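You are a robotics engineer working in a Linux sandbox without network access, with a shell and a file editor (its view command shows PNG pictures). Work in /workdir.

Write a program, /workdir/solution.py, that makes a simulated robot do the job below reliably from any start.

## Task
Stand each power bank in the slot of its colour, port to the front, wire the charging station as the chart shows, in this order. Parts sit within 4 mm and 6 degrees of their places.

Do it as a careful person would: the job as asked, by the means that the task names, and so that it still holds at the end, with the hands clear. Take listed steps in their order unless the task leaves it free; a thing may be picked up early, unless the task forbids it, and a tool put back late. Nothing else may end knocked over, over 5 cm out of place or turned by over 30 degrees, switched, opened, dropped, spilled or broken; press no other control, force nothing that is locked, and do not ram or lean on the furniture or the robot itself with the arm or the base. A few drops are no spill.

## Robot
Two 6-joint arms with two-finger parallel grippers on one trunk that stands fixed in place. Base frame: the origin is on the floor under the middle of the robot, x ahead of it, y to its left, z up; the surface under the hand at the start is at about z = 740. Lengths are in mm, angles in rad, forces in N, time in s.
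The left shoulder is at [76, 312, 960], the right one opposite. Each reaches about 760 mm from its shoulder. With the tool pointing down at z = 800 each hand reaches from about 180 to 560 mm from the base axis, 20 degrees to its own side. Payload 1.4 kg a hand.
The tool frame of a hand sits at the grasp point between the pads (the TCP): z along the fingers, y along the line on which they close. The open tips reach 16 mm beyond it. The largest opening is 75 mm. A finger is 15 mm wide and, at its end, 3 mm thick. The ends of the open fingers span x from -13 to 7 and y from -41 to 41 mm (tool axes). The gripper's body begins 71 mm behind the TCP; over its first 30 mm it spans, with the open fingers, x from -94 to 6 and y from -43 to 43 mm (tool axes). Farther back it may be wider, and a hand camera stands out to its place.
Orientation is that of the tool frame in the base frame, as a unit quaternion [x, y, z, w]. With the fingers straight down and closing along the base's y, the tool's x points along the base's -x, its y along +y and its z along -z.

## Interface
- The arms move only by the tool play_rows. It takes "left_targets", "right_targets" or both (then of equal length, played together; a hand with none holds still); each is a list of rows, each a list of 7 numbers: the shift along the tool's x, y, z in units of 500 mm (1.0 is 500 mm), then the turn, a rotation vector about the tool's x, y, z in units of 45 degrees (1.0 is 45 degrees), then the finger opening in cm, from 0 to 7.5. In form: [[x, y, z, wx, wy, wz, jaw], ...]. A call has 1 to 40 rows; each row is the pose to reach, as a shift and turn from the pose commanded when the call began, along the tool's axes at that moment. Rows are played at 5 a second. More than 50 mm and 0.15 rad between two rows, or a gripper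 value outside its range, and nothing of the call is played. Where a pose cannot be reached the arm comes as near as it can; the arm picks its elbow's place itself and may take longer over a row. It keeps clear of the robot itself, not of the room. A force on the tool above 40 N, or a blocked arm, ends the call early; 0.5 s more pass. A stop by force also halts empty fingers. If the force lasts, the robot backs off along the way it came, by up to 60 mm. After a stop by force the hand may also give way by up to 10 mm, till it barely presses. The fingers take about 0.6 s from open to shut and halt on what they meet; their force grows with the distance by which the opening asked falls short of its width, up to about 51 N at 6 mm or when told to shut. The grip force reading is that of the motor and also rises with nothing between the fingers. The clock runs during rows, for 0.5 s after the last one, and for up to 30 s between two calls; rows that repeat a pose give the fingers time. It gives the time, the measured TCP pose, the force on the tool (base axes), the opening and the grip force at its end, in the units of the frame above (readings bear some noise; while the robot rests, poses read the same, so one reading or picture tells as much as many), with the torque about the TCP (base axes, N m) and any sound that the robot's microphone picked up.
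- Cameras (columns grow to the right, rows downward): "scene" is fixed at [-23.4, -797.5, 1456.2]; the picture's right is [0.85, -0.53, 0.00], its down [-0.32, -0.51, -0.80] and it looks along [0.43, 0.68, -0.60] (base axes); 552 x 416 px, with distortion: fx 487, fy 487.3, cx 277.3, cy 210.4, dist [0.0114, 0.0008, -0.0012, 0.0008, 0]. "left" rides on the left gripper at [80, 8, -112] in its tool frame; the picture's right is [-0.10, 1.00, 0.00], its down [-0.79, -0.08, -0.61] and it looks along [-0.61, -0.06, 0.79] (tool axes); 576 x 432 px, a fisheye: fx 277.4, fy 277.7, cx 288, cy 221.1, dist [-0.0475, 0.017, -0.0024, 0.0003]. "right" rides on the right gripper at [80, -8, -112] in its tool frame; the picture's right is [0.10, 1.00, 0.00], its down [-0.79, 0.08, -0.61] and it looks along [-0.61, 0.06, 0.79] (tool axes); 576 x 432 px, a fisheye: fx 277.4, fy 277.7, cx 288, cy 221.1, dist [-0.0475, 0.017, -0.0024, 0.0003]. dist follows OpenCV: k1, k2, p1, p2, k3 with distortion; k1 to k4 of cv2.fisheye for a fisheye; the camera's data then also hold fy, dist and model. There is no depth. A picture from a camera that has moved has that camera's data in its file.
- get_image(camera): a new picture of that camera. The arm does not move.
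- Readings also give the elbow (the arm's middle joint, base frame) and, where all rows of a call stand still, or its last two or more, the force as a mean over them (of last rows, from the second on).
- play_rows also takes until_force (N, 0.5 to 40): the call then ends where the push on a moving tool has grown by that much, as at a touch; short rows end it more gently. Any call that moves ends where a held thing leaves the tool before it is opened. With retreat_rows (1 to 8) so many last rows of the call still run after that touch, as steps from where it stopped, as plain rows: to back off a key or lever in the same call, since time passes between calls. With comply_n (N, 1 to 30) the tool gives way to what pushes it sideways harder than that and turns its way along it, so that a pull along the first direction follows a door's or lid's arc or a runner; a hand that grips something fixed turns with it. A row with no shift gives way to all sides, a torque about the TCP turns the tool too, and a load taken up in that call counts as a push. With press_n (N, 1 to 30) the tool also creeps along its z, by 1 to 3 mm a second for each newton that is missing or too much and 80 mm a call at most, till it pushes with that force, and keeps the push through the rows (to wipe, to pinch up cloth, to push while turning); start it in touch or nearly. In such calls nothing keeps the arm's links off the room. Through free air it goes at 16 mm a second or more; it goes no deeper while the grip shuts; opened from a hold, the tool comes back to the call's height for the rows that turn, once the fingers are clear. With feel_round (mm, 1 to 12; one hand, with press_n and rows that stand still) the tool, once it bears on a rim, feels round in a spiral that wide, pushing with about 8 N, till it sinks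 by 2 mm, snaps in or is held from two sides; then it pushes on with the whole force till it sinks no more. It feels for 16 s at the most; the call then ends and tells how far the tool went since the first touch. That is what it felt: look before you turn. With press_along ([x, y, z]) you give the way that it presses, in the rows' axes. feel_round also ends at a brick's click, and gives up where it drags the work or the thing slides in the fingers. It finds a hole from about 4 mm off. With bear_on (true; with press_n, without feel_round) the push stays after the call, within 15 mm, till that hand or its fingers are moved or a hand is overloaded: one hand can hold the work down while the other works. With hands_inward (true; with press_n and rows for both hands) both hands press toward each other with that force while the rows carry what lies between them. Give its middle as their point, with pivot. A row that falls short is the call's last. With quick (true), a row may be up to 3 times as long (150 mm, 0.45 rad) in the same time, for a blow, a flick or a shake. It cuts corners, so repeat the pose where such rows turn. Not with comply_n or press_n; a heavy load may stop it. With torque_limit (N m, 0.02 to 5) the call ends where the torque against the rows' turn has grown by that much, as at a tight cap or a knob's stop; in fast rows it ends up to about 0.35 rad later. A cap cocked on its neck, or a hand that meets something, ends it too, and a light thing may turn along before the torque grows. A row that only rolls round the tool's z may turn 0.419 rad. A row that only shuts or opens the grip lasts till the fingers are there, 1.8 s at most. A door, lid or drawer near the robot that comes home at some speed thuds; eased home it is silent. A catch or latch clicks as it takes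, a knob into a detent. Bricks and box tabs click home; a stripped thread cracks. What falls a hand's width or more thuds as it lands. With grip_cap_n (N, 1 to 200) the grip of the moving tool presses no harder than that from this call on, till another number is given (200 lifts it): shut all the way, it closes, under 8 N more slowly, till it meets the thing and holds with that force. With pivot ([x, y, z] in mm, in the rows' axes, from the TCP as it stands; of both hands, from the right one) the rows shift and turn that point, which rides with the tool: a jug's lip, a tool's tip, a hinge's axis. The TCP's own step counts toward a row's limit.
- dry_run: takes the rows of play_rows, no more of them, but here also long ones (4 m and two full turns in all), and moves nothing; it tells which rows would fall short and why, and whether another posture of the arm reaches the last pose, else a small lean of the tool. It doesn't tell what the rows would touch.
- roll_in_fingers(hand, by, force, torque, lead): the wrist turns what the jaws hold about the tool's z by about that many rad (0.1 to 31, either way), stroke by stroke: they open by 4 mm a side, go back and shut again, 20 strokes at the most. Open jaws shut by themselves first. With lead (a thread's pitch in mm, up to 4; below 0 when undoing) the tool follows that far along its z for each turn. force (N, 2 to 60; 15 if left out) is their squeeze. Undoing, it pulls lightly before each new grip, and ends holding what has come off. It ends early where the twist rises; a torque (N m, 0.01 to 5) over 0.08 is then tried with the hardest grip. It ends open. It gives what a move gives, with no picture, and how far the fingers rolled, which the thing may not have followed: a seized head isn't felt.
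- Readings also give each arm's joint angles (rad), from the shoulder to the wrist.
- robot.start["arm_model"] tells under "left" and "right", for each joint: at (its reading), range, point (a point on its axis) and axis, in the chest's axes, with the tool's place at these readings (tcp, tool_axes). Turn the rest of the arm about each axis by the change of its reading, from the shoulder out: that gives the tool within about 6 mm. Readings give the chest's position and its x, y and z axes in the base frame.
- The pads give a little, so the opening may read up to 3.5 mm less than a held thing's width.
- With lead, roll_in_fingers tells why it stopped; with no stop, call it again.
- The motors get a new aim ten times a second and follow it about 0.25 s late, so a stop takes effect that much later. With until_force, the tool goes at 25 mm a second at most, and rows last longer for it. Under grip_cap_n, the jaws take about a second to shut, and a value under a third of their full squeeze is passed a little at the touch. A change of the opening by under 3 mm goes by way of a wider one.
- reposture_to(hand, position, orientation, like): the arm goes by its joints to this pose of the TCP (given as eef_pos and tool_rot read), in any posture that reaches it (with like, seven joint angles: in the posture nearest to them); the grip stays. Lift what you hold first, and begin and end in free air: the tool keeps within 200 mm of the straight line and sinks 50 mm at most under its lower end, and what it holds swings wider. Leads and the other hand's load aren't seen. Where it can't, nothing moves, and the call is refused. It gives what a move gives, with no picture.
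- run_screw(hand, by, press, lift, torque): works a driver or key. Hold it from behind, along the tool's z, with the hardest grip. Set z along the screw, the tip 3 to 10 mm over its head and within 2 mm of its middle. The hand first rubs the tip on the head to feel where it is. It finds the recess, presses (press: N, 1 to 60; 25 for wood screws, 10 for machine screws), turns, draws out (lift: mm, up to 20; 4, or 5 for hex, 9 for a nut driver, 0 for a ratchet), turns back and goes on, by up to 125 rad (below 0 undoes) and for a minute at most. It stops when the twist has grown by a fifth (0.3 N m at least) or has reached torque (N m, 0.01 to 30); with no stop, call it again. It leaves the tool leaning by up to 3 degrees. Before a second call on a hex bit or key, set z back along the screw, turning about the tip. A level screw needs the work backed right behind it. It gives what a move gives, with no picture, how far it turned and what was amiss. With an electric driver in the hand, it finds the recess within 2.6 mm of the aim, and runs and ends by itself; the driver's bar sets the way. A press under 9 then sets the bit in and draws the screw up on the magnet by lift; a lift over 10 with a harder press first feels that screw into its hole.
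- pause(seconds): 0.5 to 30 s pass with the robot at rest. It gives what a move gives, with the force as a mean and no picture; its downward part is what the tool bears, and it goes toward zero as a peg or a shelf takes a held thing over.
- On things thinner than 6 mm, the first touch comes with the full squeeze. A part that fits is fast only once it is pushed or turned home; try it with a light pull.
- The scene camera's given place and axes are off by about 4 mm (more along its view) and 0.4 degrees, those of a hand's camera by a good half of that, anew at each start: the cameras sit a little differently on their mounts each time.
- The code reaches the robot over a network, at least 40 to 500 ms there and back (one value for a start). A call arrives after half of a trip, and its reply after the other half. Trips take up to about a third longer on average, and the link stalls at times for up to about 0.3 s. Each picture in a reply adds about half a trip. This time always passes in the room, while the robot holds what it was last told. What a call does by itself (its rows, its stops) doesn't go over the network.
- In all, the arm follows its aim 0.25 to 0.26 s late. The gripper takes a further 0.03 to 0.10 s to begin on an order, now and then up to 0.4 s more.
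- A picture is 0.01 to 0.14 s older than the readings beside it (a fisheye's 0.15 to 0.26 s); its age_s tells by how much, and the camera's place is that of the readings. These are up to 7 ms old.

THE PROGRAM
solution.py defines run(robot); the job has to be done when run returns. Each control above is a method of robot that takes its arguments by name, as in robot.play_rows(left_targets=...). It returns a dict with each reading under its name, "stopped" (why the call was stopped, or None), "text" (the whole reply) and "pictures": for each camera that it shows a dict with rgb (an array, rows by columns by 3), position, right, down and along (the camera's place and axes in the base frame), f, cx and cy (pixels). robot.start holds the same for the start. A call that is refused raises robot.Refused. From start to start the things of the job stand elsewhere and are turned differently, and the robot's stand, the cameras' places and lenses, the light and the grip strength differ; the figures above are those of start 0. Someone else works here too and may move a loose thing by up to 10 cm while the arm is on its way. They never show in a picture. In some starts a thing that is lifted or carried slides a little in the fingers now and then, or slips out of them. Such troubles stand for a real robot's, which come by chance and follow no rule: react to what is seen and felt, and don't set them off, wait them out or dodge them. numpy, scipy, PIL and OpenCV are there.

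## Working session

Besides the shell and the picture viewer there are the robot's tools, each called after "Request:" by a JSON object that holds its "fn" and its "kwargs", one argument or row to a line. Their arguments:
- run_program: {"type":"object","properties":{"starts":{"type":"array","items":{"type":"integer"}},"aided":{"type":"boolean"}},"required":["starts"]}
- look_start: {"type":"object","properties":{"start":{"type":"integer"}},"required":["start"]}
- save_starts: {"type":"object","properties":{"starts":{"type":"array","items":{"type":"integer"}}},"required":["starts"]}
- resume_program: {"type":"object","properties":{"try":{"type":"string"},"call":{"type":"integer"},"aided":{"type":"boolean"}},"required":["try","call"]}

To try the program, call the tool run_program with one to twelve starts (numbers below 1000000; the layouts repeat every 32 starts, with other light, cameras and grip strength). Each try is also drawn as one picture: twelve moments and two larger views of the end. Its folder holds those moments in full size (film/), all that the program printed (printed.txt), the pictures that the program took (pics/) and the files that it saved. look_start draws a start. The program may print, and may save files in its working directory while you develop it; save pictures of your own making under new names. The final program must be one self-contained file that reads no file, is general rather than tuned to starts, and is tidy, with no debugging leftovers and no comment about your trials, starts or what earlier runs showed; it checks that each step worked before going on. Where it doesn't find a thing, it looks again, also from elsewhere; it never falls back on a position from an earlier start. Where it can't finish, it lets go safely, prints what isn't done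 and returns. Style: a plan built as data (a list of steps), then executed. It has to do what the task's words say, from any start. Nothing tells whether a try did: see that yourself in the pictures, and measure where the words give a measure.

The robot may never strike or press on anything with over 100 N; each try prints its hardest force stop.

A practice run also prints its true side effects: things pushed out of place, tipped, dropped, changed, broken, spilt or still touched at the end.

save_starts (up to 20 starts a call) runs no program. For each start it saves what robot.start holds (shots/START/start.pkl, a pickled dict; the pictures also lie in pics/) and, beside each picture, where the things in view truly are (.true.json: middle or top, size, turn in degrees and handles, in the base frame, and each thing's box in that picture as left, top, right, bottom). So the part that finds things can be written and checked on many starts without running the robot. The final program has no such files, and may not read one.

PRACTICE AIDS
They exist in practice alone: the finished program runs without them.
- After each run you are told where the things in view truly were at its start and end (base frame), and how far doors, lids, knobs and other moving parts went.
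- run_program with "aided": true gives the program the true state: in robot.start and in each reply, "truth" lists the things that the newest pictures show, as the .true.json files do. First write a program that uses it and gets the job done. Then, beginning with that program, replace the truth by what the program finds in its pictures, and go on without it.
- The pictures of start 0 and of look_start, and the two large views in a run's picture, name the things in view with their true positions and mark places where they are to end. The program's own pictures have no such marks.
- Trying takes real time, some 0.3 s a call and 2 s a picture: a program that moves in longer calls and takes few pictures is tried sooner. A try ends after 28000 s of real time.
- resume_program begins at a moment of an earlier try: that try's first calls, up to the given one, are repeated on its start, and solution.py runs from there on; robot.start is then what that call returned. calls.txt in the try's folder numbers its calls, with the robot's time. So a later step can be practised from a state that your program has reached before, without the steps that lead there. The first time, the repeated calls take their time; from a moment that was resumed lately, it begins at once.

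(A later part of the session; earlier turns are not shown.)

```bash
cd /workdir; cat src/90_skills.py
```

```text
# ---------------------------------------------------------------- handling the things

HOVER = 45.0
NOSE_DOWN = 5 * DEG             # a bank that is tilted so clears the lip of its slot
PLUG_PLAY = {"large": (1.0, 0.85), "small": (1.0, 0.8), "round": (0.65, 0.65)}      # in the port: across, up


class Worker(Workplace):
    """Takes things up, sets them down, stands banks in their slots and pushes plugs into ports."""

    def __init__(self, robot):
        super().__init__(robot)
        self.ports = {}                 # the plug in each port

    # ---- where things belong

    def mouth(self, port):
        """A frame in the mouth of a port, with x pointing into it."""
        if port in HUB_PORTS or port in OTHER_PORTS:
            y = HUB_PORTS[port][1] if port in HUB_PORTS else OTHER_PORTS[port]
            return self.station @ pose((0, y, PORT_HEIGHT))
        return self.banks[port.split()[0]].pose @ pose(BANK_PORT)

    def seat(self, plug, port):
        return self.mouth(port) @ pose((-plug.size[0] / 2, 0, 0))

    def can_place(self, arm, thing, hold, home):
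        """The tool's pose with the thing at `home` (a plug: either way up), if the hand can be there."""
        for T in (home, home @ pose(axes=rx(np.pi)))[:1 if thing.is_bank else 2]:
            tool = T @ inv(hold)
            start = lifted(tool, 45) if thing.is_bank else shifted(tool, -45 * T[:3, 0])
            lean = np.arctan2(tool[:3, 2] @ home[:3, 0], -tool[2, 2]) / DEG
            if abs(tool[2, 1]) < 0.1 and (-20 < lean < 45 if thing.is_bank else 24 < lean < 47) \
                    and all(arm.joints_for(one, 2 * DEG) is not None for one in (tool, start)):
                return tool
        return None

    # ---- taking up

    def choose_grip(self, thing, home):
        """The best (cost, arm, grip) for a thing; those that can take it straight home come first."""
        frame, size = upright(thing)
        room, best = self.room(thing), (np.inf, None, None)
        for rank, arm in enumerate(self.nearest_arms((frame[:3, 3] + home[:3, 3]) / 2)):
            for grip in (bank_grips if thing.is_bank else plug_grips)(*size):
                cost = grip.cost + 0.5 * rank
                if cost >= best[0]:
                    break
                tool = frame @ grip.tool
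                if arm.joints_for(tool, 1.5 * DEG) is None:
                    continue
                if self.can_place(arm, thing, squared(inv(tool) @ thing.pose), home) is None:
                    cost += 6
                if cost >= best[0] or arm.joints_for(self.hover(tool)) is None:
                    continue
                balls = hand_balls(grip.opening)
                gap = min(room.clearance(tool, balls), room.clearance(self.hover(tool), balls))
                cost += max(0, 8 - gap) / 2
                if gap > 2 and over_table(tool, balls[balls[:, 3] > 0]) > 8 and cost < best[0]:
                    best = cost, arm, grip
        return best

    @staticmethod
    def hover(tool):
        return shifted(tool, HOVER * unit(UP - tool[:3, 2]))

    def take(self, thing, home):
        """Picks up a thing that has just been seen. Returns the arm that holds it."""
        for _ in range(4):
            _, arm, grip = self.choose_grip(thing, home)
            if arm is None:
                raise Trouble(f"no way to grip the {thing}")
            before = upright(thing)[0]
            self.go(arm, self.hover(before @ grip.tool), jaw=grip.opening)
            if not self.see_again(self.look(arm), thing):
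                raise Trouble(f"the {thing} is gone")
            frame = upright(thing)[0]
            change = offset(before, frame)
            if np.linalg.norm(change[:3]) < 10 and np.linalg.norm(change[3:]) < 12 * DEG \
                    and arm.joints_for(frame @ grip.tool) is not None:
                break
        else:
            raise Trouble(f"the {thing} doesn't keep its place")
        self.close_on(arm, thing, frame @ grip.tool, grip.opening)
        return arm

    def see_again(self, view, thing):
        """Finds a thing anew from close by."""
        into = adjoint(inv(thing.pose) @ upright(thing)[0])
        doubt = spread((5, 5, 1), (1, 1, 5)) if thing.is_bank else spread((4, 4, 1), (2, 3, 5))
        fit = view.fit(thing.shape, thing.pose, into @ doubt @ into.T, (10, 7, 4, 2, 2)[not thing.is_bank:])
        if fit.share > 0.7 and fit.found > 12:
            thing.pose = self.facing(view, thing, fit.pose)
            return True
        return thing in self.spot(view, [thing])

    def close_on(self, arm, thing, tool, opening):
        """Goes down round a thing, shuts the fingers, and lifts it a little."""
        way = unit(tool[:3, 3] - self.hover(tool)[:3, 3])
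        size = upright(thing)[1]
        spare = (opening - size[1]) / 2
        allowed = (8, spare - 1, 6) if thing.is_bank else (4, spare - 1, 3.5)
        goal = tool
        for _ in range(3):
            arm.stroke(goal, way, 30, 0 if thing.is_bank else 2.5)
            miss = apply(arm.tool, FINGERTIP) - apply(tool, FINGERTIP)
            if (np.abs(miss @ upright(thing)[0][:3, :3]) < allowed).all():
                break
            goal = shifted(goal, -0.5 * np.clip(miss, -4, 4))
        else:
            arm.slide(self.hover(tool), free=False)
            raise Trouble(f"the fingers don't get round the {thing}")
        arm.grip(0, 1)
        hold = squared(inv(arm.tool) @ thing.pose)
        if not -3.5 < arm.opening - size[1] < 1.5:
            arm.grip(opening, 1)
            arm.slide(self.hover(tool), free=False)
            raise Trouble(f"the fingers didn't shut on the {thing}")
        arm.held, arm.hold, thing.placed = thing, hold, False
        arm.slide(lifted(arm.tool, 12) if thing.is_bank else self.hover(tool), 8, free=False, rest=0)

    def see_held(self, arm, view):
        """Measures how the thing lies in the fingers."""
        thing = arm.held
        if arm.opening < thing.size.min() - 4:
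            raise Trouble(f"the {thing} slipped out")
        across = np.abs(arm.hold[1, :3]).round()
        for slack in (1, 3):
            doubt = spread(np.where(across, 0.3, slack * np.array([3, 1, 1])), np.where(across, 3 * slack, 0.4))
            fit = view.fit(thing.shape, arm.tool @ arm.hold, doubt, (4 * slack, 3, 2, 2))
            if fit.share > 0.65 and fit.found > 7:
                arm.hold = inv(arm.tool) @ fit.pose
                return True
        return False

    # ---- setting down

    def resting_place(self, arm, home):
        """The tool's pose for setting the held thing down where it can be gripped better."""
        thing, room, balls = arm.held, self.room(), self.balls(arm)
        anchor = None if thing.is_bank or not self.partner(thing).placed else self.partner(thing).pose
        ideal = apply(inv(self.station), home[:3, 3]) * [0, 1, 0] + [-90, 0, 0]
        if anchor is not None:
            ideal[1] = (2 * ideal[1] + apply(inv(self.station), anchor[:3, 3])[1]) / 3
        half = thing.size / 2 + ((10, 14, 0) if thing.is_bank else (10, 10, 0))
        footprint = grid(np.arange(-half[0], half[0] + 1, 4), np.arange(-half[1], half[1] + 1, 4), [0])
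        flat = abs(arm.hold[1, 1]) > 0.7
        hold = arm.hold if thing.is_bank or arm.hold[2, 2] < 0 or not flat else arm.hold @ pose(axes=rx(np.pi))
        places = grid(np.arange(-170, -49, 20), np.arange(-420, 481, 30), np.arange(-120, 121, 10))
        costs = np.linalg.norm(places[:, :2] - ideal[:2], axis=1) / 4 + np.abs(places[:, 2])
        fallback = None
        for x, y, yaw in places[np.argsort(costs)]:
            T = self.station @ pose((x, y, thing.size[2] / 2), rz(yaw * DEG))
            if anchor is not None and apart(T @ pose((-40, 0, 0)), anchor @ pose((-40, 0, 0))) > 0.7 * CABLE:
                continue
            tool = T @ inv(hold)
            if not flat:
                tools = [lifted(T, 12) @ pose(axes=rx(roll * DEG)) @ inv(hold) for roll in (-40, 40, -140, 140)]
                tool = min(tools, key=lambda one: one[2, 2])
            tool = lifted(tool, max(0.0, -over_table(tool, balls)))
            if arm.joints_for(tool, 2 * DEG) is None or arm.joints_for(self.hover(tool)) is None \
                    or room.clearance(tool, balls) < 12:
                continue
            fallback = tool if fallback is None and not thing.is_bank else fallback
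            if self.is_bare(apply(T, footprint)):
                return tool
        if fallback is None:
            raise Trouble(f"no room to set the {thing} down")
        return fallback

    def carry(self, arm, tool):
        """Takes the held thing to a pose; a lead with a loose end goes high, so that this hangs free."""
        thing = arm.held
        loose = not thing.is_bank and not self.partner(thing).placed
        if loose:
            self.partner(thing).pose = None
            self.last_places[self.partner(thing)] = apply(tool, (0, 0, 0)) * [1, 1, 0] + TABLE * UP
        self.go(arm, tool, height=330 if loose and apart(tool, arm.tool) > 170 else 0)

    def set_down(self, arm, tool):
        self.carry(arm, lifted(tool, 12 if arm.held.is_bank else 25))
        hold = arm.hold
        self.see_held(arm, self.look(arm))
        if arm.held.is_bank and arm.joints_for(tool @ hold @ inv(arm.hold)) is not None:
            tool = tool @ hold @ inv(arm.hold)
        arm.slide(lifted(tool, -2), 4, free=False)
        self.release(arm, self.hover(tool))

    def release(self, arm, away):
        """Lets go where the hand is, and withdraws."""
        thing = arm.held
        thing.pose = arm.tool @ arm.hold
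        arm.play([arm.joints], 1)
        arm.held = None
        arm.grip(arm.opening + 13, 1)
        arm.slide(away, 7, free=False, rest=3)

    def fetch(self, things, homes):
        """Gets one of these things into a hand, held so that it can go home. Returns the arm."""
        for turn in range(5):
            seen = self.find(things, (0, 30, -30)[turn % 3])
            thing = min(seen, key=lambda one: self.choose_grip(one, homes(one))[0] + things.index(one))
            arm = self.take(thing, homes(thing))
            if self.can_place(arm, thing, arm.hold, homes(thing)) is not None:
                return arm
            self.set_down(arm, self.resting_place(arm, homes(thing)))
        raise Trouble(f"no good grip on the {things[0]}")

    # ---- banks

    def stand(self, ink):
        """Stands the bank of this colour in its slot: between the walls, back to the end, then down."""
        bank = self.banks[ink]
        arm = self.fetch([bank], self.slot)

        def tool_at(*place):
            return self.slot(bank) @ pose(place, ry(-NOSE_DOWN)) @ inv(arm.hold)

        def height():
            return apply(inv(self.slot(bank)), apply(arm.tool, arm.hold[:3, 3]))[2]

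        self.carry(arm, tool_at(-6, 0, 42))
        self.see_held(arm, self.look(arm))
        for across in (0, 0, 1.5, -1.5, 0, 3, -3, 1, -1):
            arm.stroke(tool_at(-6, across, 26), -UP, 16, 11)
            if height() < 21:
                break
        else:
            raise Trouble(f"the {bank} doesn't go into its slot")
        for back in (3, 5, 7):
            arm.slide(tool_at(back, 0, 15), 3, free=False, rest=1)
            arm.slide(tool_at(back - 1, 0, 0), 3, free=False)
            if height() < 7:
                break
        self.release(arm, lifted(arm.tool, 45))
        if not self.check_bank(arm, bank):
            raise Trouble(f"the {bank} doesn't stand right")

    def check_bank(self, arm, bank):
        """Checks by its port that a bank is down in its slot, the right way round."""
        for yaw in (0, 20, -20):
            port = apply(self.slot(bank), BANK_PORT)
            self.go(arm, viewpoint(port, heading(self.station) + yaw * DEG, 35 * DEG, 215), jaw=WIDE_OPEN)
            if self.see_port(self.look(arm), bank):
                bank.placed = True
                return True
        bank.placed = False
        return False

    def see_port(self, view, bank):
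        """Tells if a bank's port is where it belongs, and measures how far to the side it is."""
        plainness, across, up = spot_port(view, bank.ink, self.slot(bank)) or (0, 0, 0)
        seen = plainness > 1.5 * PLAIN_PORT and abs(across) < 3.5 and abs(up) < 4
        if seen:
            bank.pose = self.slot(bank) @ pose((0, across, 0))
        return seen

    # ---- leads

    def connect(self, ink, ports):
        """Plugs in one more end of a lead. `ports` has a port for each of its plugs."""
        lead = self.leads[ink]

        def port_for(plug):
            free = [port for port in ports if port not in self.ports]
            return free[0] if plug.kind == "round" else ports[lead.index(plug)]

        if ink in self.banks and not self.banks[ink].placed:
            raise Trouble(f"the {self.banks[ink]} isn't in its slot")
        arm = self.fetch([plug for plug in lead if not plug.placed], lambda plug: self.seat(plug, port_for(plug)))
        plug = arm.held
        port = port_for(plug)
        self.push_in(arm, port)
        self.release(arm, shifted(lifted(arm.tool, 32), -16 * self.station[:3, 0]))
        self.ports[port], plug.placed, plug.pose = plug, True, self.seat(plug, port)
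        if not self.check_plug(port, self.look(arm)):
            raise Trouble(f"the {plug} isn't home")

    def push_in(self, arm, port):
        """Feels for the port with light touches, and pushes the held plug home."""
        plug = arm.held
        tip = PLUGS[plug.kind][1][0]

        def tool_at(depth, across=0.0, up=0.0):
            tool = self.can_place(arm, plug, arm.hold, self.seat(plug, port))
            if tool is None:
                raise Trouble(f"the {plug} has turned in the fingers")
            return shifted(tool, self.mouth(port)[:3, :3] @ [depth - tip, across, up])

        def place():
            return apply(inv(self.mouth(port)), apply(arm.tool @ arm.hold, [plug.size[0] / 2 + tip, 0, 0]))

        spots = grid(np.arange(-4, 4.1, 0.25), np.arange(-5, 5.1, 0.25))
        nearness = np.exp(-0.5 * ((spots[:, None] - spots) ** 2).sum(2) / 0.9 ** 2)
        for turn in range(3):
            if turn == 0:
                self.carry(arm, tool_at(-60, 28 * port.endswith("bank"), 10))
            else:
                arm.slide(tool_at(-20), 5, rest=0, free=False)
                arm.slide(tool_at(-60, 28 * port.endswith("bank"), 10), rest=3)
            if port.endswith("bank") or port == "supply":
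                view = self.look(arm)
                self.see_held(arm, view)
                if port != "supply":
                    self.see_port(view, self.banks[port.split()[0]])
            arm.slide(tool_at(-22), 6, rest=3)
            view = self.look(arm)
            if port.startswith("hub") or port == "dock":
                self.see_held(arm, view)
            chance = (1 + ((spots / [0.8, 1.2]) ** 2).sum(1) / 4) ** -3.0
            drift = np.zeros(2)
            for _ in range(8):
                aim = spots[(nearness @ chance).argmax()]
                arm.stroke(tool_at(0, *(aim - drift)), self.mouth(port)[:3, 0], 18, tip + 1)
                depth, *touch = place()
                if self.drive_home(arm, port, depth, place):
                    return
                if not -6 < depth < tip - 1:
                    break
                drift += 0.3 * (touch - aim)
                chance *= 1 - 0.85 * np.exp(-(((spots - touch) / PLUG_PLAY[plug.kind]) ** 2).sum(1) ** 2)
        raise Trouble(f"the {plug} doesn't find its port")

    def drive_home(self, arm, port, depth, place):
        """Shoves a plug that has met something, the harder the more surely it has entered."""
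        mouth = self.mouth(port)
        if "snap" in str(arm.reply.get("heard")):
            return True
        if not -6 < depth < PLUGS[arm.held.kind][1][0] - 1:
            return False
        for force in (20, 26, 32):
            if arm.shove(force * mouth[:3, 0], mouth[:3, 3]):
                return True
            if place()[0] < 2.5:
                break
        return False

    def see_seated(self, view, port):
        """Tells if the view shows the plug fully home in this port."""
        plug = self.ports[port]
        seat = self.seat(plug, port)
        fit = view.fit(plug.shape, seat, spread((3, 0.7, 0.5), (1, 1, 1)), (5, 3, 2, 2))
        return fit.share > 0.6 and fit.found > 12 and offset(seat, fit.pose)[0] > -2.5

    def check_plug(self, port, view=None):
        """Checks that the plug is fully home in this port, with more looks if it doesn't show."""
        plug = self.ports[port]
        for yaw in (0, 35, -35, None):
            if view is not None and self.see_seated(view, port):
                return True
            if yaw is not None:
                view = self.look_at(plug.pose[:3, 3], 210, yaw, [plug], steep=True)
        plug.placed = False
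        del self.ports[port]
        return False

    # ---- after trouble

    def recover(self):
        """Leaves the hands empty and clear of the table."""
        for arm in self.arms.values():
            thing = arm.held
            if thing is not None and arm.opening > thing.size.min() - 4:
                try:
                    away = 45 * UP if thing.is_bank else -30 * self.station[:3, 0]
                    if self.room().clearance(arm.tool, self.balls(arm)) < 10:
                        arm.slide(shifted(arm.tool, away), 6, free=False)
                    self.set_down(arm, self.resting_place(arm, arm.tool))
                except Trouble as trouble:
                    print(f"The {thing} is let go where it is: {trouble}.")
            if arm.held is not None:
                self.last_places[thing] = arm.tool[:3, 3] * [1, 1, 0] + TABLE * UP
                thing.pose = arm.held = None
                arm.grip(arm.opening + 15, 1)
```

```bash
cd /workdir; cat build.sh dev/rec.py dev/lg.sh dev/pv.py dev/ed.py dev/views.py dev/replay.py dev/snap.py dev/ov.py dev/top.py dev/reach2.py; ls runs runs/016_start2
```

```text
#!/bin/bash
# build.sh            -> final solution.py
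# build.sh dev [x.py] -> with recorder (and an experiment that replaces run)
cd /workdir
if [ "$1" = dev ]; then shift; cat src/*.py "$@" dev/rec.py > solution.py; else cat src/*.py > solution.py; fi
python3 -m py_compile solution.py && rm -rf __pycache__


# ======== DEV recorder
import pickle as _pk, time as _tm, traceback as _tb, os as _os
np.set_printoptions(precision=2,suppress=True,linewidth=200)
_S={'n':0,'t':0,'log':None,'truth':None}
def log(*a):
    if _S['log']: print(f"{_S['n']:4d} {_S['t']:5.0f}",*a,file=_S['log'],flush=True)
class _Rec:
    def __init__(s,robot):
        s._r=robot; s.start=robot.start; s.Refused=robot.Refused; s.n=0; s.f=open('rec.pkl','wb'); s._w(('start',{},robot.start))
    def _w(s,x):
        n,k,r=x
        if isinstance(r,dict) and r.get('pictures'):
            r=dict(r); r['pictures']={c:{**p,'rgb':cv2.imencode('.png',np.asarray(p['rgb']))[1]} for c,p in r['pictures'].items()}
        _pk.dump((n,k,r),s.f); s.f.flush()
    def __getattr__(s,name):
        def call(**k):
            s.n+=1; _S['n']=s.n
            try: r=getattr(s._r,name)(**k)
            except s.Refused as e:
                s._w((name,k,'refused: '+str(e))); log('REFUSED',name,e); raise
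            s._w((name,k,r)); _note(name,r)
            return r
        return call
def _note(name,r):
    _S['t']=r.get('time',_S['t'])
    if name=='get_image': _S['truth']=r.get('truth')
    if r.get('stopped'): log('STOPPED',r['stopped'])
    if r.get('heard'): log('HEARD',r['heard'])
    if name!='dry_run':
        for l in r.get('text','').split('\n'):
            if 'short' in l: log('SHORT',l[:250])
def show(T): return 'None' if T is None else f'{T[:3,3].round(1)} h{heading(T)/DEG:.1f} p{-np.arcsin(np.clip(T[2,0],-1,1))/DEG:.1f} r{np.arctan2(T[2,1],T[2,2])/DEG:.1f}'
def showtool(T): return f'{apply(T,FINGERTIP).round(1)} yaw{np.arctan2(-T[0,1],T[1,1])/DEG:.0f} lean{np.arctan2(-T[2,0],-T[2,2])*-1/DEG:.0f} roll{np.arcsin(T[2,1])/DEG:.0f}'
def tru(t):
    T=[x for x in _S['truth'] or [] if ('bank' if t.is_bank else 'plug') in x['name']]
    if not T or t.pose is None: return ''
    x=min(T,key=lambda x:np.linalg.norm(x['centre']-t.pose[:3,3])); return f"| true {x['name'][:5]} {x['centre']} h{(x['yaw']+270)%360-180:.0f} tilt{x['tilt']} z{x['foot_top_z']}"
def _wrap(cls,name,before=None,after=None):
    f=getattr(cls,name,None)
    if f is None: return
    def g(s,*a,**k):
        try:
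            if before: before(s,*a,**k)
        except Exception as e: log('LOGERR',name,repr(e))
        try: r=f(s,*a,**k)
        except Trouble as e:
            if not getattr(e,'said',0): log('TROUBLE in',name,':',e); e.said=1
            raise
        try:
            if after: after(s,r,*a,**k)
        except Exception as e: log('LOGERR',name,repr(e))
        return r
    setattr(cls,name,g)
_D=np.array([1,1,1,1/DEG,1/DEG,1/DEG])
def _fit(s,r,*a,**k): _S['fit']=r
def _lf(): return f"fit {_S['fit'].share:.2f}/{_S['fit'].found:.0f}"
_wrap(View,'fit',after=_fit)
_wrap(Worker,'survey',after=lambda s,r:[log('station',show(s.station),'chart',show(s.chart))]+[log('  ',t,show(t.pose),round(t.range) if t.pose is not None else '') for t in s.things()])
_wrap(Worker,'sight_station',after=lambda s,r,arm,v:_S.update(st=r))
_wrap(Worker,'stand',lambda s,ink:log('=== stand',ink)); _wrap(Worker,'connect',lambda s,ink,p:log('=== connect',ink))
_wrap(Worker,'look_at',after=lambda s,r,p,*a,**k:log('look_at',p.round(),a[:2],s.active.hand if r else 'NO VIEW','st',_S.get('st')))
_wrap(Worker,'find',after=lambda s,r,*a,**k:[log('found',t,show(t.pose),round(t.range),tru(t)) for t in r])
_wrap(Worker,'choose_grip',after=lambda s,r,t,*a:r[1] is None and log('no grip',t))
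_wrap(Worker,'see_again',after=lambda s,r,v,t:log('see_again',r,show(t.pose),_lf(),'st',_S.get('st'),tru(t)))
_wrap(Worker,'close_on',lambda s,arm,t,tool,*a:log('close_on',arm.hand,t,showtool(tool),'open',round(a[0]))or _S.update(goal=tool),lambda s,r,arm,t,*a:log('holding',arm.opening,'hold',show(inv(pose(FINGERTIP,tool_axes(0,0)))@arm.hold)))
_wrap(Arm,'stroke',after=lambda s,r,goal,way,*a:log('  stroke miss',apply(s.tool,FINGERTIP)-apply(goal,FINGERTIP),'F',s.reply[s.hand+'_contact_force']))
_wrap(Worker,'see_held',lambda s,arm,v:_S.update(hold=arm.hold),lambda s,r,arm,v:log('see_held',r,_lf(),'change',offset(_S['hold'],arm.hold)*_D,'open',arm.opening,'st',_S.get('st')))
_wrap(Worker,'set_down',lambda s,arm,tool:log('set_down',arm.held,show(tool@arm.hold),showtool(tool)))
_wrap(Worker,'carry',lambda s,arm,tool:log('carry',round(apart(tool,arm.tool))))
_wrap(Worker,'release',lambda s,arm,*a:log('release',arm.held,show(inv(s.station)@arm.tool@arm.hold)))
_wrap(Worker,'see_port',after=lambda s,r,v,b:log('see_port',b,r,np.array(spot_port(v,b.ink,s.slot(b)) or ()),'st',_S.get('st'),tru(b)))
_wrap(Worker,'see_seated',lambda s,v,port:_S.update(plug=s.ports[port]),lambda s,r,v,port:log('see_seated',port,r,_lf(),offset(s.seat(_S['plug'],port),_S['fit'].pose)*_D,'st',_S.get('st'),tru(_S['plug'])))
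_wrap(Worker,'drive_home',lambda s,arm,port,d,place:log('  TOUCH',arm.held.kind,port,place()),lambda s,r,arm,port,d,place:log('  AFTER',r,place()))
for _n in('take','fetch','push_in','move','resting_place'): _wrap(Worker,_n)
_wrap(Worker,'recover',lambda s:log('recover'))
_run=run
def run(robot):
    t=_tm.process_time(); _S['log']=open('log.txt','w')
    try: _run(_Rec(robot))
    except Exception: print(_tb.format_exc()[-700:]); log(_tb.format_exc())
    log('cpu',round(_tm.process_time()-t))
def restore(robot,cls=None):
    d=_pk.load(open('/workdir/v/snap.pkl','rb')); robot.start={**d['last'],**robot.start}; w=Worker(robot); T=w.things()
    w.bearings.state,w.bearings.covariance=d['b']; w.station_known=True; w.active=w.arms.get(d['active']); w.bare=d['bare']; w.chart=d['chart']; w.ports={p:T[i] for p,i in d['ports'].items()}
    for t,x in zip(T,d['things']): t.__dict__.update(x)
    for h,x in d['arms'].items(): w.arms[h].__dict__.update(x); w.arms[h].held=None if x['held'] is None else T[x['held']]
    return w
def sound(r): return [l for l in r['text'].split('\n') if not l.startswith(('left_','right_','chest','time','left joints','right joints'))]
#!/bin/bash
# lg.sh RUN START from to
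f=$(ls -d /workdir/runs/$(printf %03d $1)_start$2)/log.txt
awk -v a=${3:-0} -v b=${4:-99999} '$1+0>=a && $1+0<=b' $f | sed -E 's/ +/ /g; s/ p-?0\.0 r-?0\.0//; s/\[ /[/g; s/ st True//; s/\.0([],])/\1/g; s/ tilt(0|90) z\[740, 7[0-9]+\]//' | cut -c1-${5:-170}
# pv.py RUNDIR-prefix out cols zoom x0 y0 x1 y1 n n n...   (n = picture index in rec.pkl by call number)
import sys,glob,pickle,cv2,numpy as np
sys.path.insert(0,'/workdir')
from mont import mont
def rdir(a):
    a=str(a).split('_'); return glob.glob(f'/workdir/runs/{int(a[0]):03d}_start'+(a[1] if len(a)>1 else '*'))[0]
def recs(a):
    f=open(rdir(a)+'/rec.pkl','rb'); out=[]
    while True:
        try: out.append(pickle.load(f))
        except Exception: return out
def dec(r):
    if isinstance(r,dict) and r.get('pictures'):
        r=dict(r); r['pictures']={c:{**p,'rgb':cv2.imdecode(p['rgb'],1)} for c,p in r['pictures'].items()}
    return r
if __name__=='__main__':
    R=recs(sys.argv[1]); cols=int(sys.argv[2]); k=float(sys.argv[3]); x0,y0,x1,y1=map(int,sys.argv[4].split(',')) if ',' in sys.argv[4] else (0,0,576,432); ims=[]
    idx=[]
    for a in sys.argv[5:]:
        if '-' in a: lo,hi=map(int,a.split('-')); idx+=[i for i in range(lo,min(hi+1,len(R))) if R[i][0]=='get_image']
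        else: idx.append(int(a))
    for i in idx:
        for c,p in dec(R[i][2])['pictures'].items():
            im=p['rgb'][...,::-1]; im=im[y0:y1,x0:x1]; im=cv2.resize(im if c=='scene' else im[::-1,::-1],None,fx=k,fy=k,interpolation=cv2.INTER_CUBIC if k>=1 else cv2.INTER_AREA)
            cv2.putText(im,f'{i} {c[0]}',(2,15),0,.5,(0,255,255)); ims.append(im)
    mont(ims,cols,'/workdir/v/a.png')
import os,re; os.chdir('/workdir')
def sub(f,a,b):
    f='src/'+[x for x in os.listdir('src') if x.startswith(f)][0] if f[0].isdigit() else f
    s=open(f).read(); assert s.count(a)==1,(f,a,s.count(a)); open(f,'w').write(s.replace(a,b))
def func(f,name,new):
    """replace a function or method (with decorators) by new text"""
    f='src/'+[x for x in os.listdir('src') if x.startswith(f)][0]
    L=open(f).read().split('\n'); i=[k for k,l in enumerate(L) if re.match(rf'\s*def {name}\(',l)]; assert len(i)==1,(name,i); i=i[0]
    ind=len(L[i])-len(L[i].lstrip()); j=i+1
    while j<len(L) and (not L[j].strip() or len(L[j])-len(L[j].lstrip())>ind): j+=1
    while not L[j-1].strip(): j-=1
    while L[i-1].strip().startswith('@'): i-=1
    new=new.strip('\n').split('\n') if new.strip() else []
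    if not new:
        while j<len(L) and not L[j].strip() and j<len(L)-2: j+=1
    open(f,'w').write('\n'.join(L[:i]+new+L[j:]))
from replay import *
import io,contextlib
def views(a,snap=None):
    """replay and collect (call number, View, arm-tool, station, opening)"""
    m=prog(rdir(a)+'/solution.py'); r=Replay(a); out=[]; ol=m.Workplace.look
    def look(s,arm,*a,**k):
        v=ol(s,arm,*a,**k); v.n=r.n; v.tool=arm.tool; v.W=s.station; v.opening=arm.opening; v.hold=arm.hold; v.hand=arm.hand; out.append(v); return v
    m.Workplace.look=look
    try:
        with contextlib.redirect_stdout(io.StringIO()): m._run(r)
    except Done: pass
    return {v.n:v for v in out}
def renew(m,v):
    n=m.View(v.picture,v.camera); n.picture.__class__=m.Picture
    for k in('n','tool','W','opening','hold','hand'): setattr(n,k,getattr(v,k))
    return n
# replays a recorded run through a program file:  from replay import *; g=prog(path); r=Replay('9'); g['_run'](r)
from pv import *
class Done(BaseException): pass
class Replay:
    class Refused(Exception): pass
    def __init__(s,a,stop=None,check=True): s.R=recs(a); s.start=dec(s.R[0][2]); s.n=0; s.stop=stop; s.check=check
    def __getattr__(s,name):
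        def call(**k):
            s.n+=1
            if s.n>=len(s.R) or (s.stop and s.n>s.stop): raise Done
            n,k0,r=s.R[s.n]
            if n!=name: print('DIVERGED at',s.n,n,name); raise Done
            if isinstance(r,str): raise s.Refused(r)
            return dec(r)
        return call
def prog(path):
    import types
    m=types.ModuleType('sol'); sys.modules['sol']=m; exec(compile(open(path).read(),path,'exec'),m.__dict__); return m
# snap.py RUN N : state of the program just before call N+1 -> v/snap.pkl
from replay import *
import io,contextlib
def snapshot(a,n):
    m=prog(rdir(a)+'/solution.py'); ws=[]; oi=m.Workplace.__init__
    def init(s,*a): oi(s,*a); ws.append(s)
    m.Workplace.__init__=init; r=Replay(a,n)
    try:
        with contextlib.redirect_stdout(io.StringIO()): m._run(r)
    except Done: pass
    w=ws[0]; T=w.things(); ix=lambda t:None if t is None else T.index(t)
    return dict(b=(w.bearings.state,w.bearings.covariance),active=w.active and w.active.hand,bare=w.bare,chart=w.chart,ports={p:ix(t) for p,t in w.ports.items()},
      arms={h:{**{k:v for k,v in a.__dict__.items() if k in('aim','jaw','trail','mount','hold')},'held':ix(a.held)} for h,a in w.arms.items()},
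      things=[{k:v for k,v in t.__dict__.items() if k not in('shape',)} for t in T],last=[x[2] for x in r.R[:n+1] if isinstance(x[2],dict) and 'left_eef_pos' in x[2]][-1])
if __name__=='__main__': pickle.dump(snapshot(sys.argv[1],int(sys.argv[2])),open('/workdir/v/snap.pkl','wb'))
from views import *
def crop(m,v,T,shape=None,r=45,k=5,label=''):
    c=v.pixels(T[:3,3]); x0,y0=int(c[0]-r),int(c[1]-r)
    im=cv2.getRectSubPix(v.picture.rgb,(2*r,2*r),(x0+r-.5,y0+r-.5))[...,::-1].clip(0,255).astype(np.uint8); im=cv2.resize(im,None,fx=k,fy=k,interpolation=cv2.INTER_CUBIC)
    if shape is not None:
        sh,P=shape; ids,pts,px,n=m.edge_points(v.picture,sh,m.inv(v.camera)@P)
        for p in px: cv2.circle(im,(int((p[0]-x0+.5)*k),int((p[1]-y0+.5)*k)),1,(0,255,255),-1)
    im=np.ascontiguousarray(im[::-1,::-1]); cv2.putText(im,label,(2,15),0,.5,(255,255,255)); return im
from views import *
def top(v,z=740,k=.8):
    xs=np.arange(1000,100,-1/k); ys=np.arange(900,-900,-1/k); X,Y=np.meshgrid(xs,ys,indexing='ij')
    u=v.pixels(np.stack([X,Y,0*X+z],-1)); im=cv2.remap(v.picture.rgb,u.astype(np.float32),None,cv2.INTER_LINEAR)[...,::-1].astype(np.uint8).copy()
    for y in range(-800,900,100): cv2.line(im,(int((900-y)*k),0),(int((900-y)*k),20),(0,0,255)); cv2.putText(im,str(y),(int((900-y)*k)-10,35),0,.4,(0,0,255))
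    for x in range(200,1000,100): cv2.line(im,(0,int((1000-x)*k)),(20,int((1000-x)*k)),(0,0,255)); cv2.putText(im,str(x),(22,int((1000-x)*k)),0,.4,(0,0,255))
    return im
if __name__=='__main__':
    V=views('9'); mont([top(V[n],k=.5) for n in(4,8,11,15)],2,'/workdir/v/a.png')
from replay import *
import json,glob,time,collections
m=prog('/workdir/solution.py'); DEG=m.DEG; np.set_printoptions(precision=0,suppress=True,linewidth=200)
class R: pass
def setup(s):
    r=R(); r.start=pickle.load(open(f'/workdir/shots/{s}/start.pkl','rb')); w=m.Worker(r)
    W=pickle.load(open('/workdir/v/stations.pkl','rb'))[s]; w.bearings.state[[0,1,3]]=*W[:2,3],m.heading(W); w.station_known=True; w.chart=pickle.load(open('/workdir/v/charts.pkl','rb'))[s]
    th={}
    for f in glob.glob(f'/workdir/shots/{s}/pics/*.true.json'):
        for t in json.load(open(f))['things']: th[(t['name'],tuple(t['centre']))]=t
    for b in w.banks.values(): b.pose=w.slot(b)
    return w,th
def plugs(th,n):
    t=[t for t in th.values() if t['name']==n+' lead']
    c=np.array(t[0]['corners']); c=c[np.argsort(-c[:,2])]
    ends=c[:2,:2]; bot=c[2:,:2].mean(0); d=m.unit(ends[1]-ends[0])[::-1]*[1,-1]; d*=np.sign(d@(ends.mean(0)-bot))
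    P=[t for t in th.values() if 'plug' in t['name']]; out=[]
    for e in ends:
        t=min(P,key=lambda t:np.linalg.norm(t['centre'][:2]-e))
        if np.linalg.norm(t['centre'][:2]-e)<25: out.append(m.pose(t['centre'],m.rz((t['yaw']+90)*DEG))@m.pose((0,0,.5)))
        else: out.append(m.pose(np.r_[e+d*20,744.5],m.rz(np.arctan2(d[1],d[0]))))
    return out,bot
if __name__=='__main__':
  for s,n in((2,'black'),(4,'black'),(5,'red'),(16,'black'),(23,'black'),(25,'green'),(13,'black'),(7,'red'),(22,'green'),(27,'green'),(16,'yellow'),(19,'yellow'),(28,'blue')):
    w,th=setup(s); p=w.leads['dark' if n=='black' else n][0]; Ps,bot=plugs(th,n)
    for T in Ps:
        p.pose=T; room=w.room(p); c=collections.Counter(); bg=-99
        for arm in w.arms.values():
            for g in m.plug_grips(*p.size):
                tool=T@g.tool
                if arm.joints_for(tool,1.5*DEG) is None: continue
                if arm.joints_for(w.hover(tool)) is None: c['hover']+=1; continue
                b=m.hand_balls(g.opening); gap=min(room.clearance(tool,b),room.clearance(w.hover(tool),b)); bg=max(bg,gap)
                c['room' if gap<=2 else 'table' if m.over_table(tool,b[b[:,3]>0])<=8 else 'ok']+=1
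        sh=m.SHOULDERS['left' if T[1,3]>0 else 'right']
        print(s,n,T[:2,3],'h',round(m.heading(T)/DEG),'r',round(np.linalg.norm(T[:2,3]-sh[:2])),'az',round(np.arctan2(*(T[:2,3]-sh[:2])[::-1])/DEG),'U',bot,'st',m.apply(m.inv(w.station),T[:3,3])[:2],dict(c),round(bg))
runs:
003_start4
004_start0
005_start0
006_start1
006_start10
006_start18
006_start6
007_start0
008_start0
009_start0
010_start0
011_start0
012_start0
013_start0
014_start0
015_start0
015_start13
016_start0
016_start13
016_start2
016_start8

runs/016_start2:
calls.txt
film
film.png
log.txt
pics
printed.txt
rec.pkl
solution.py
```

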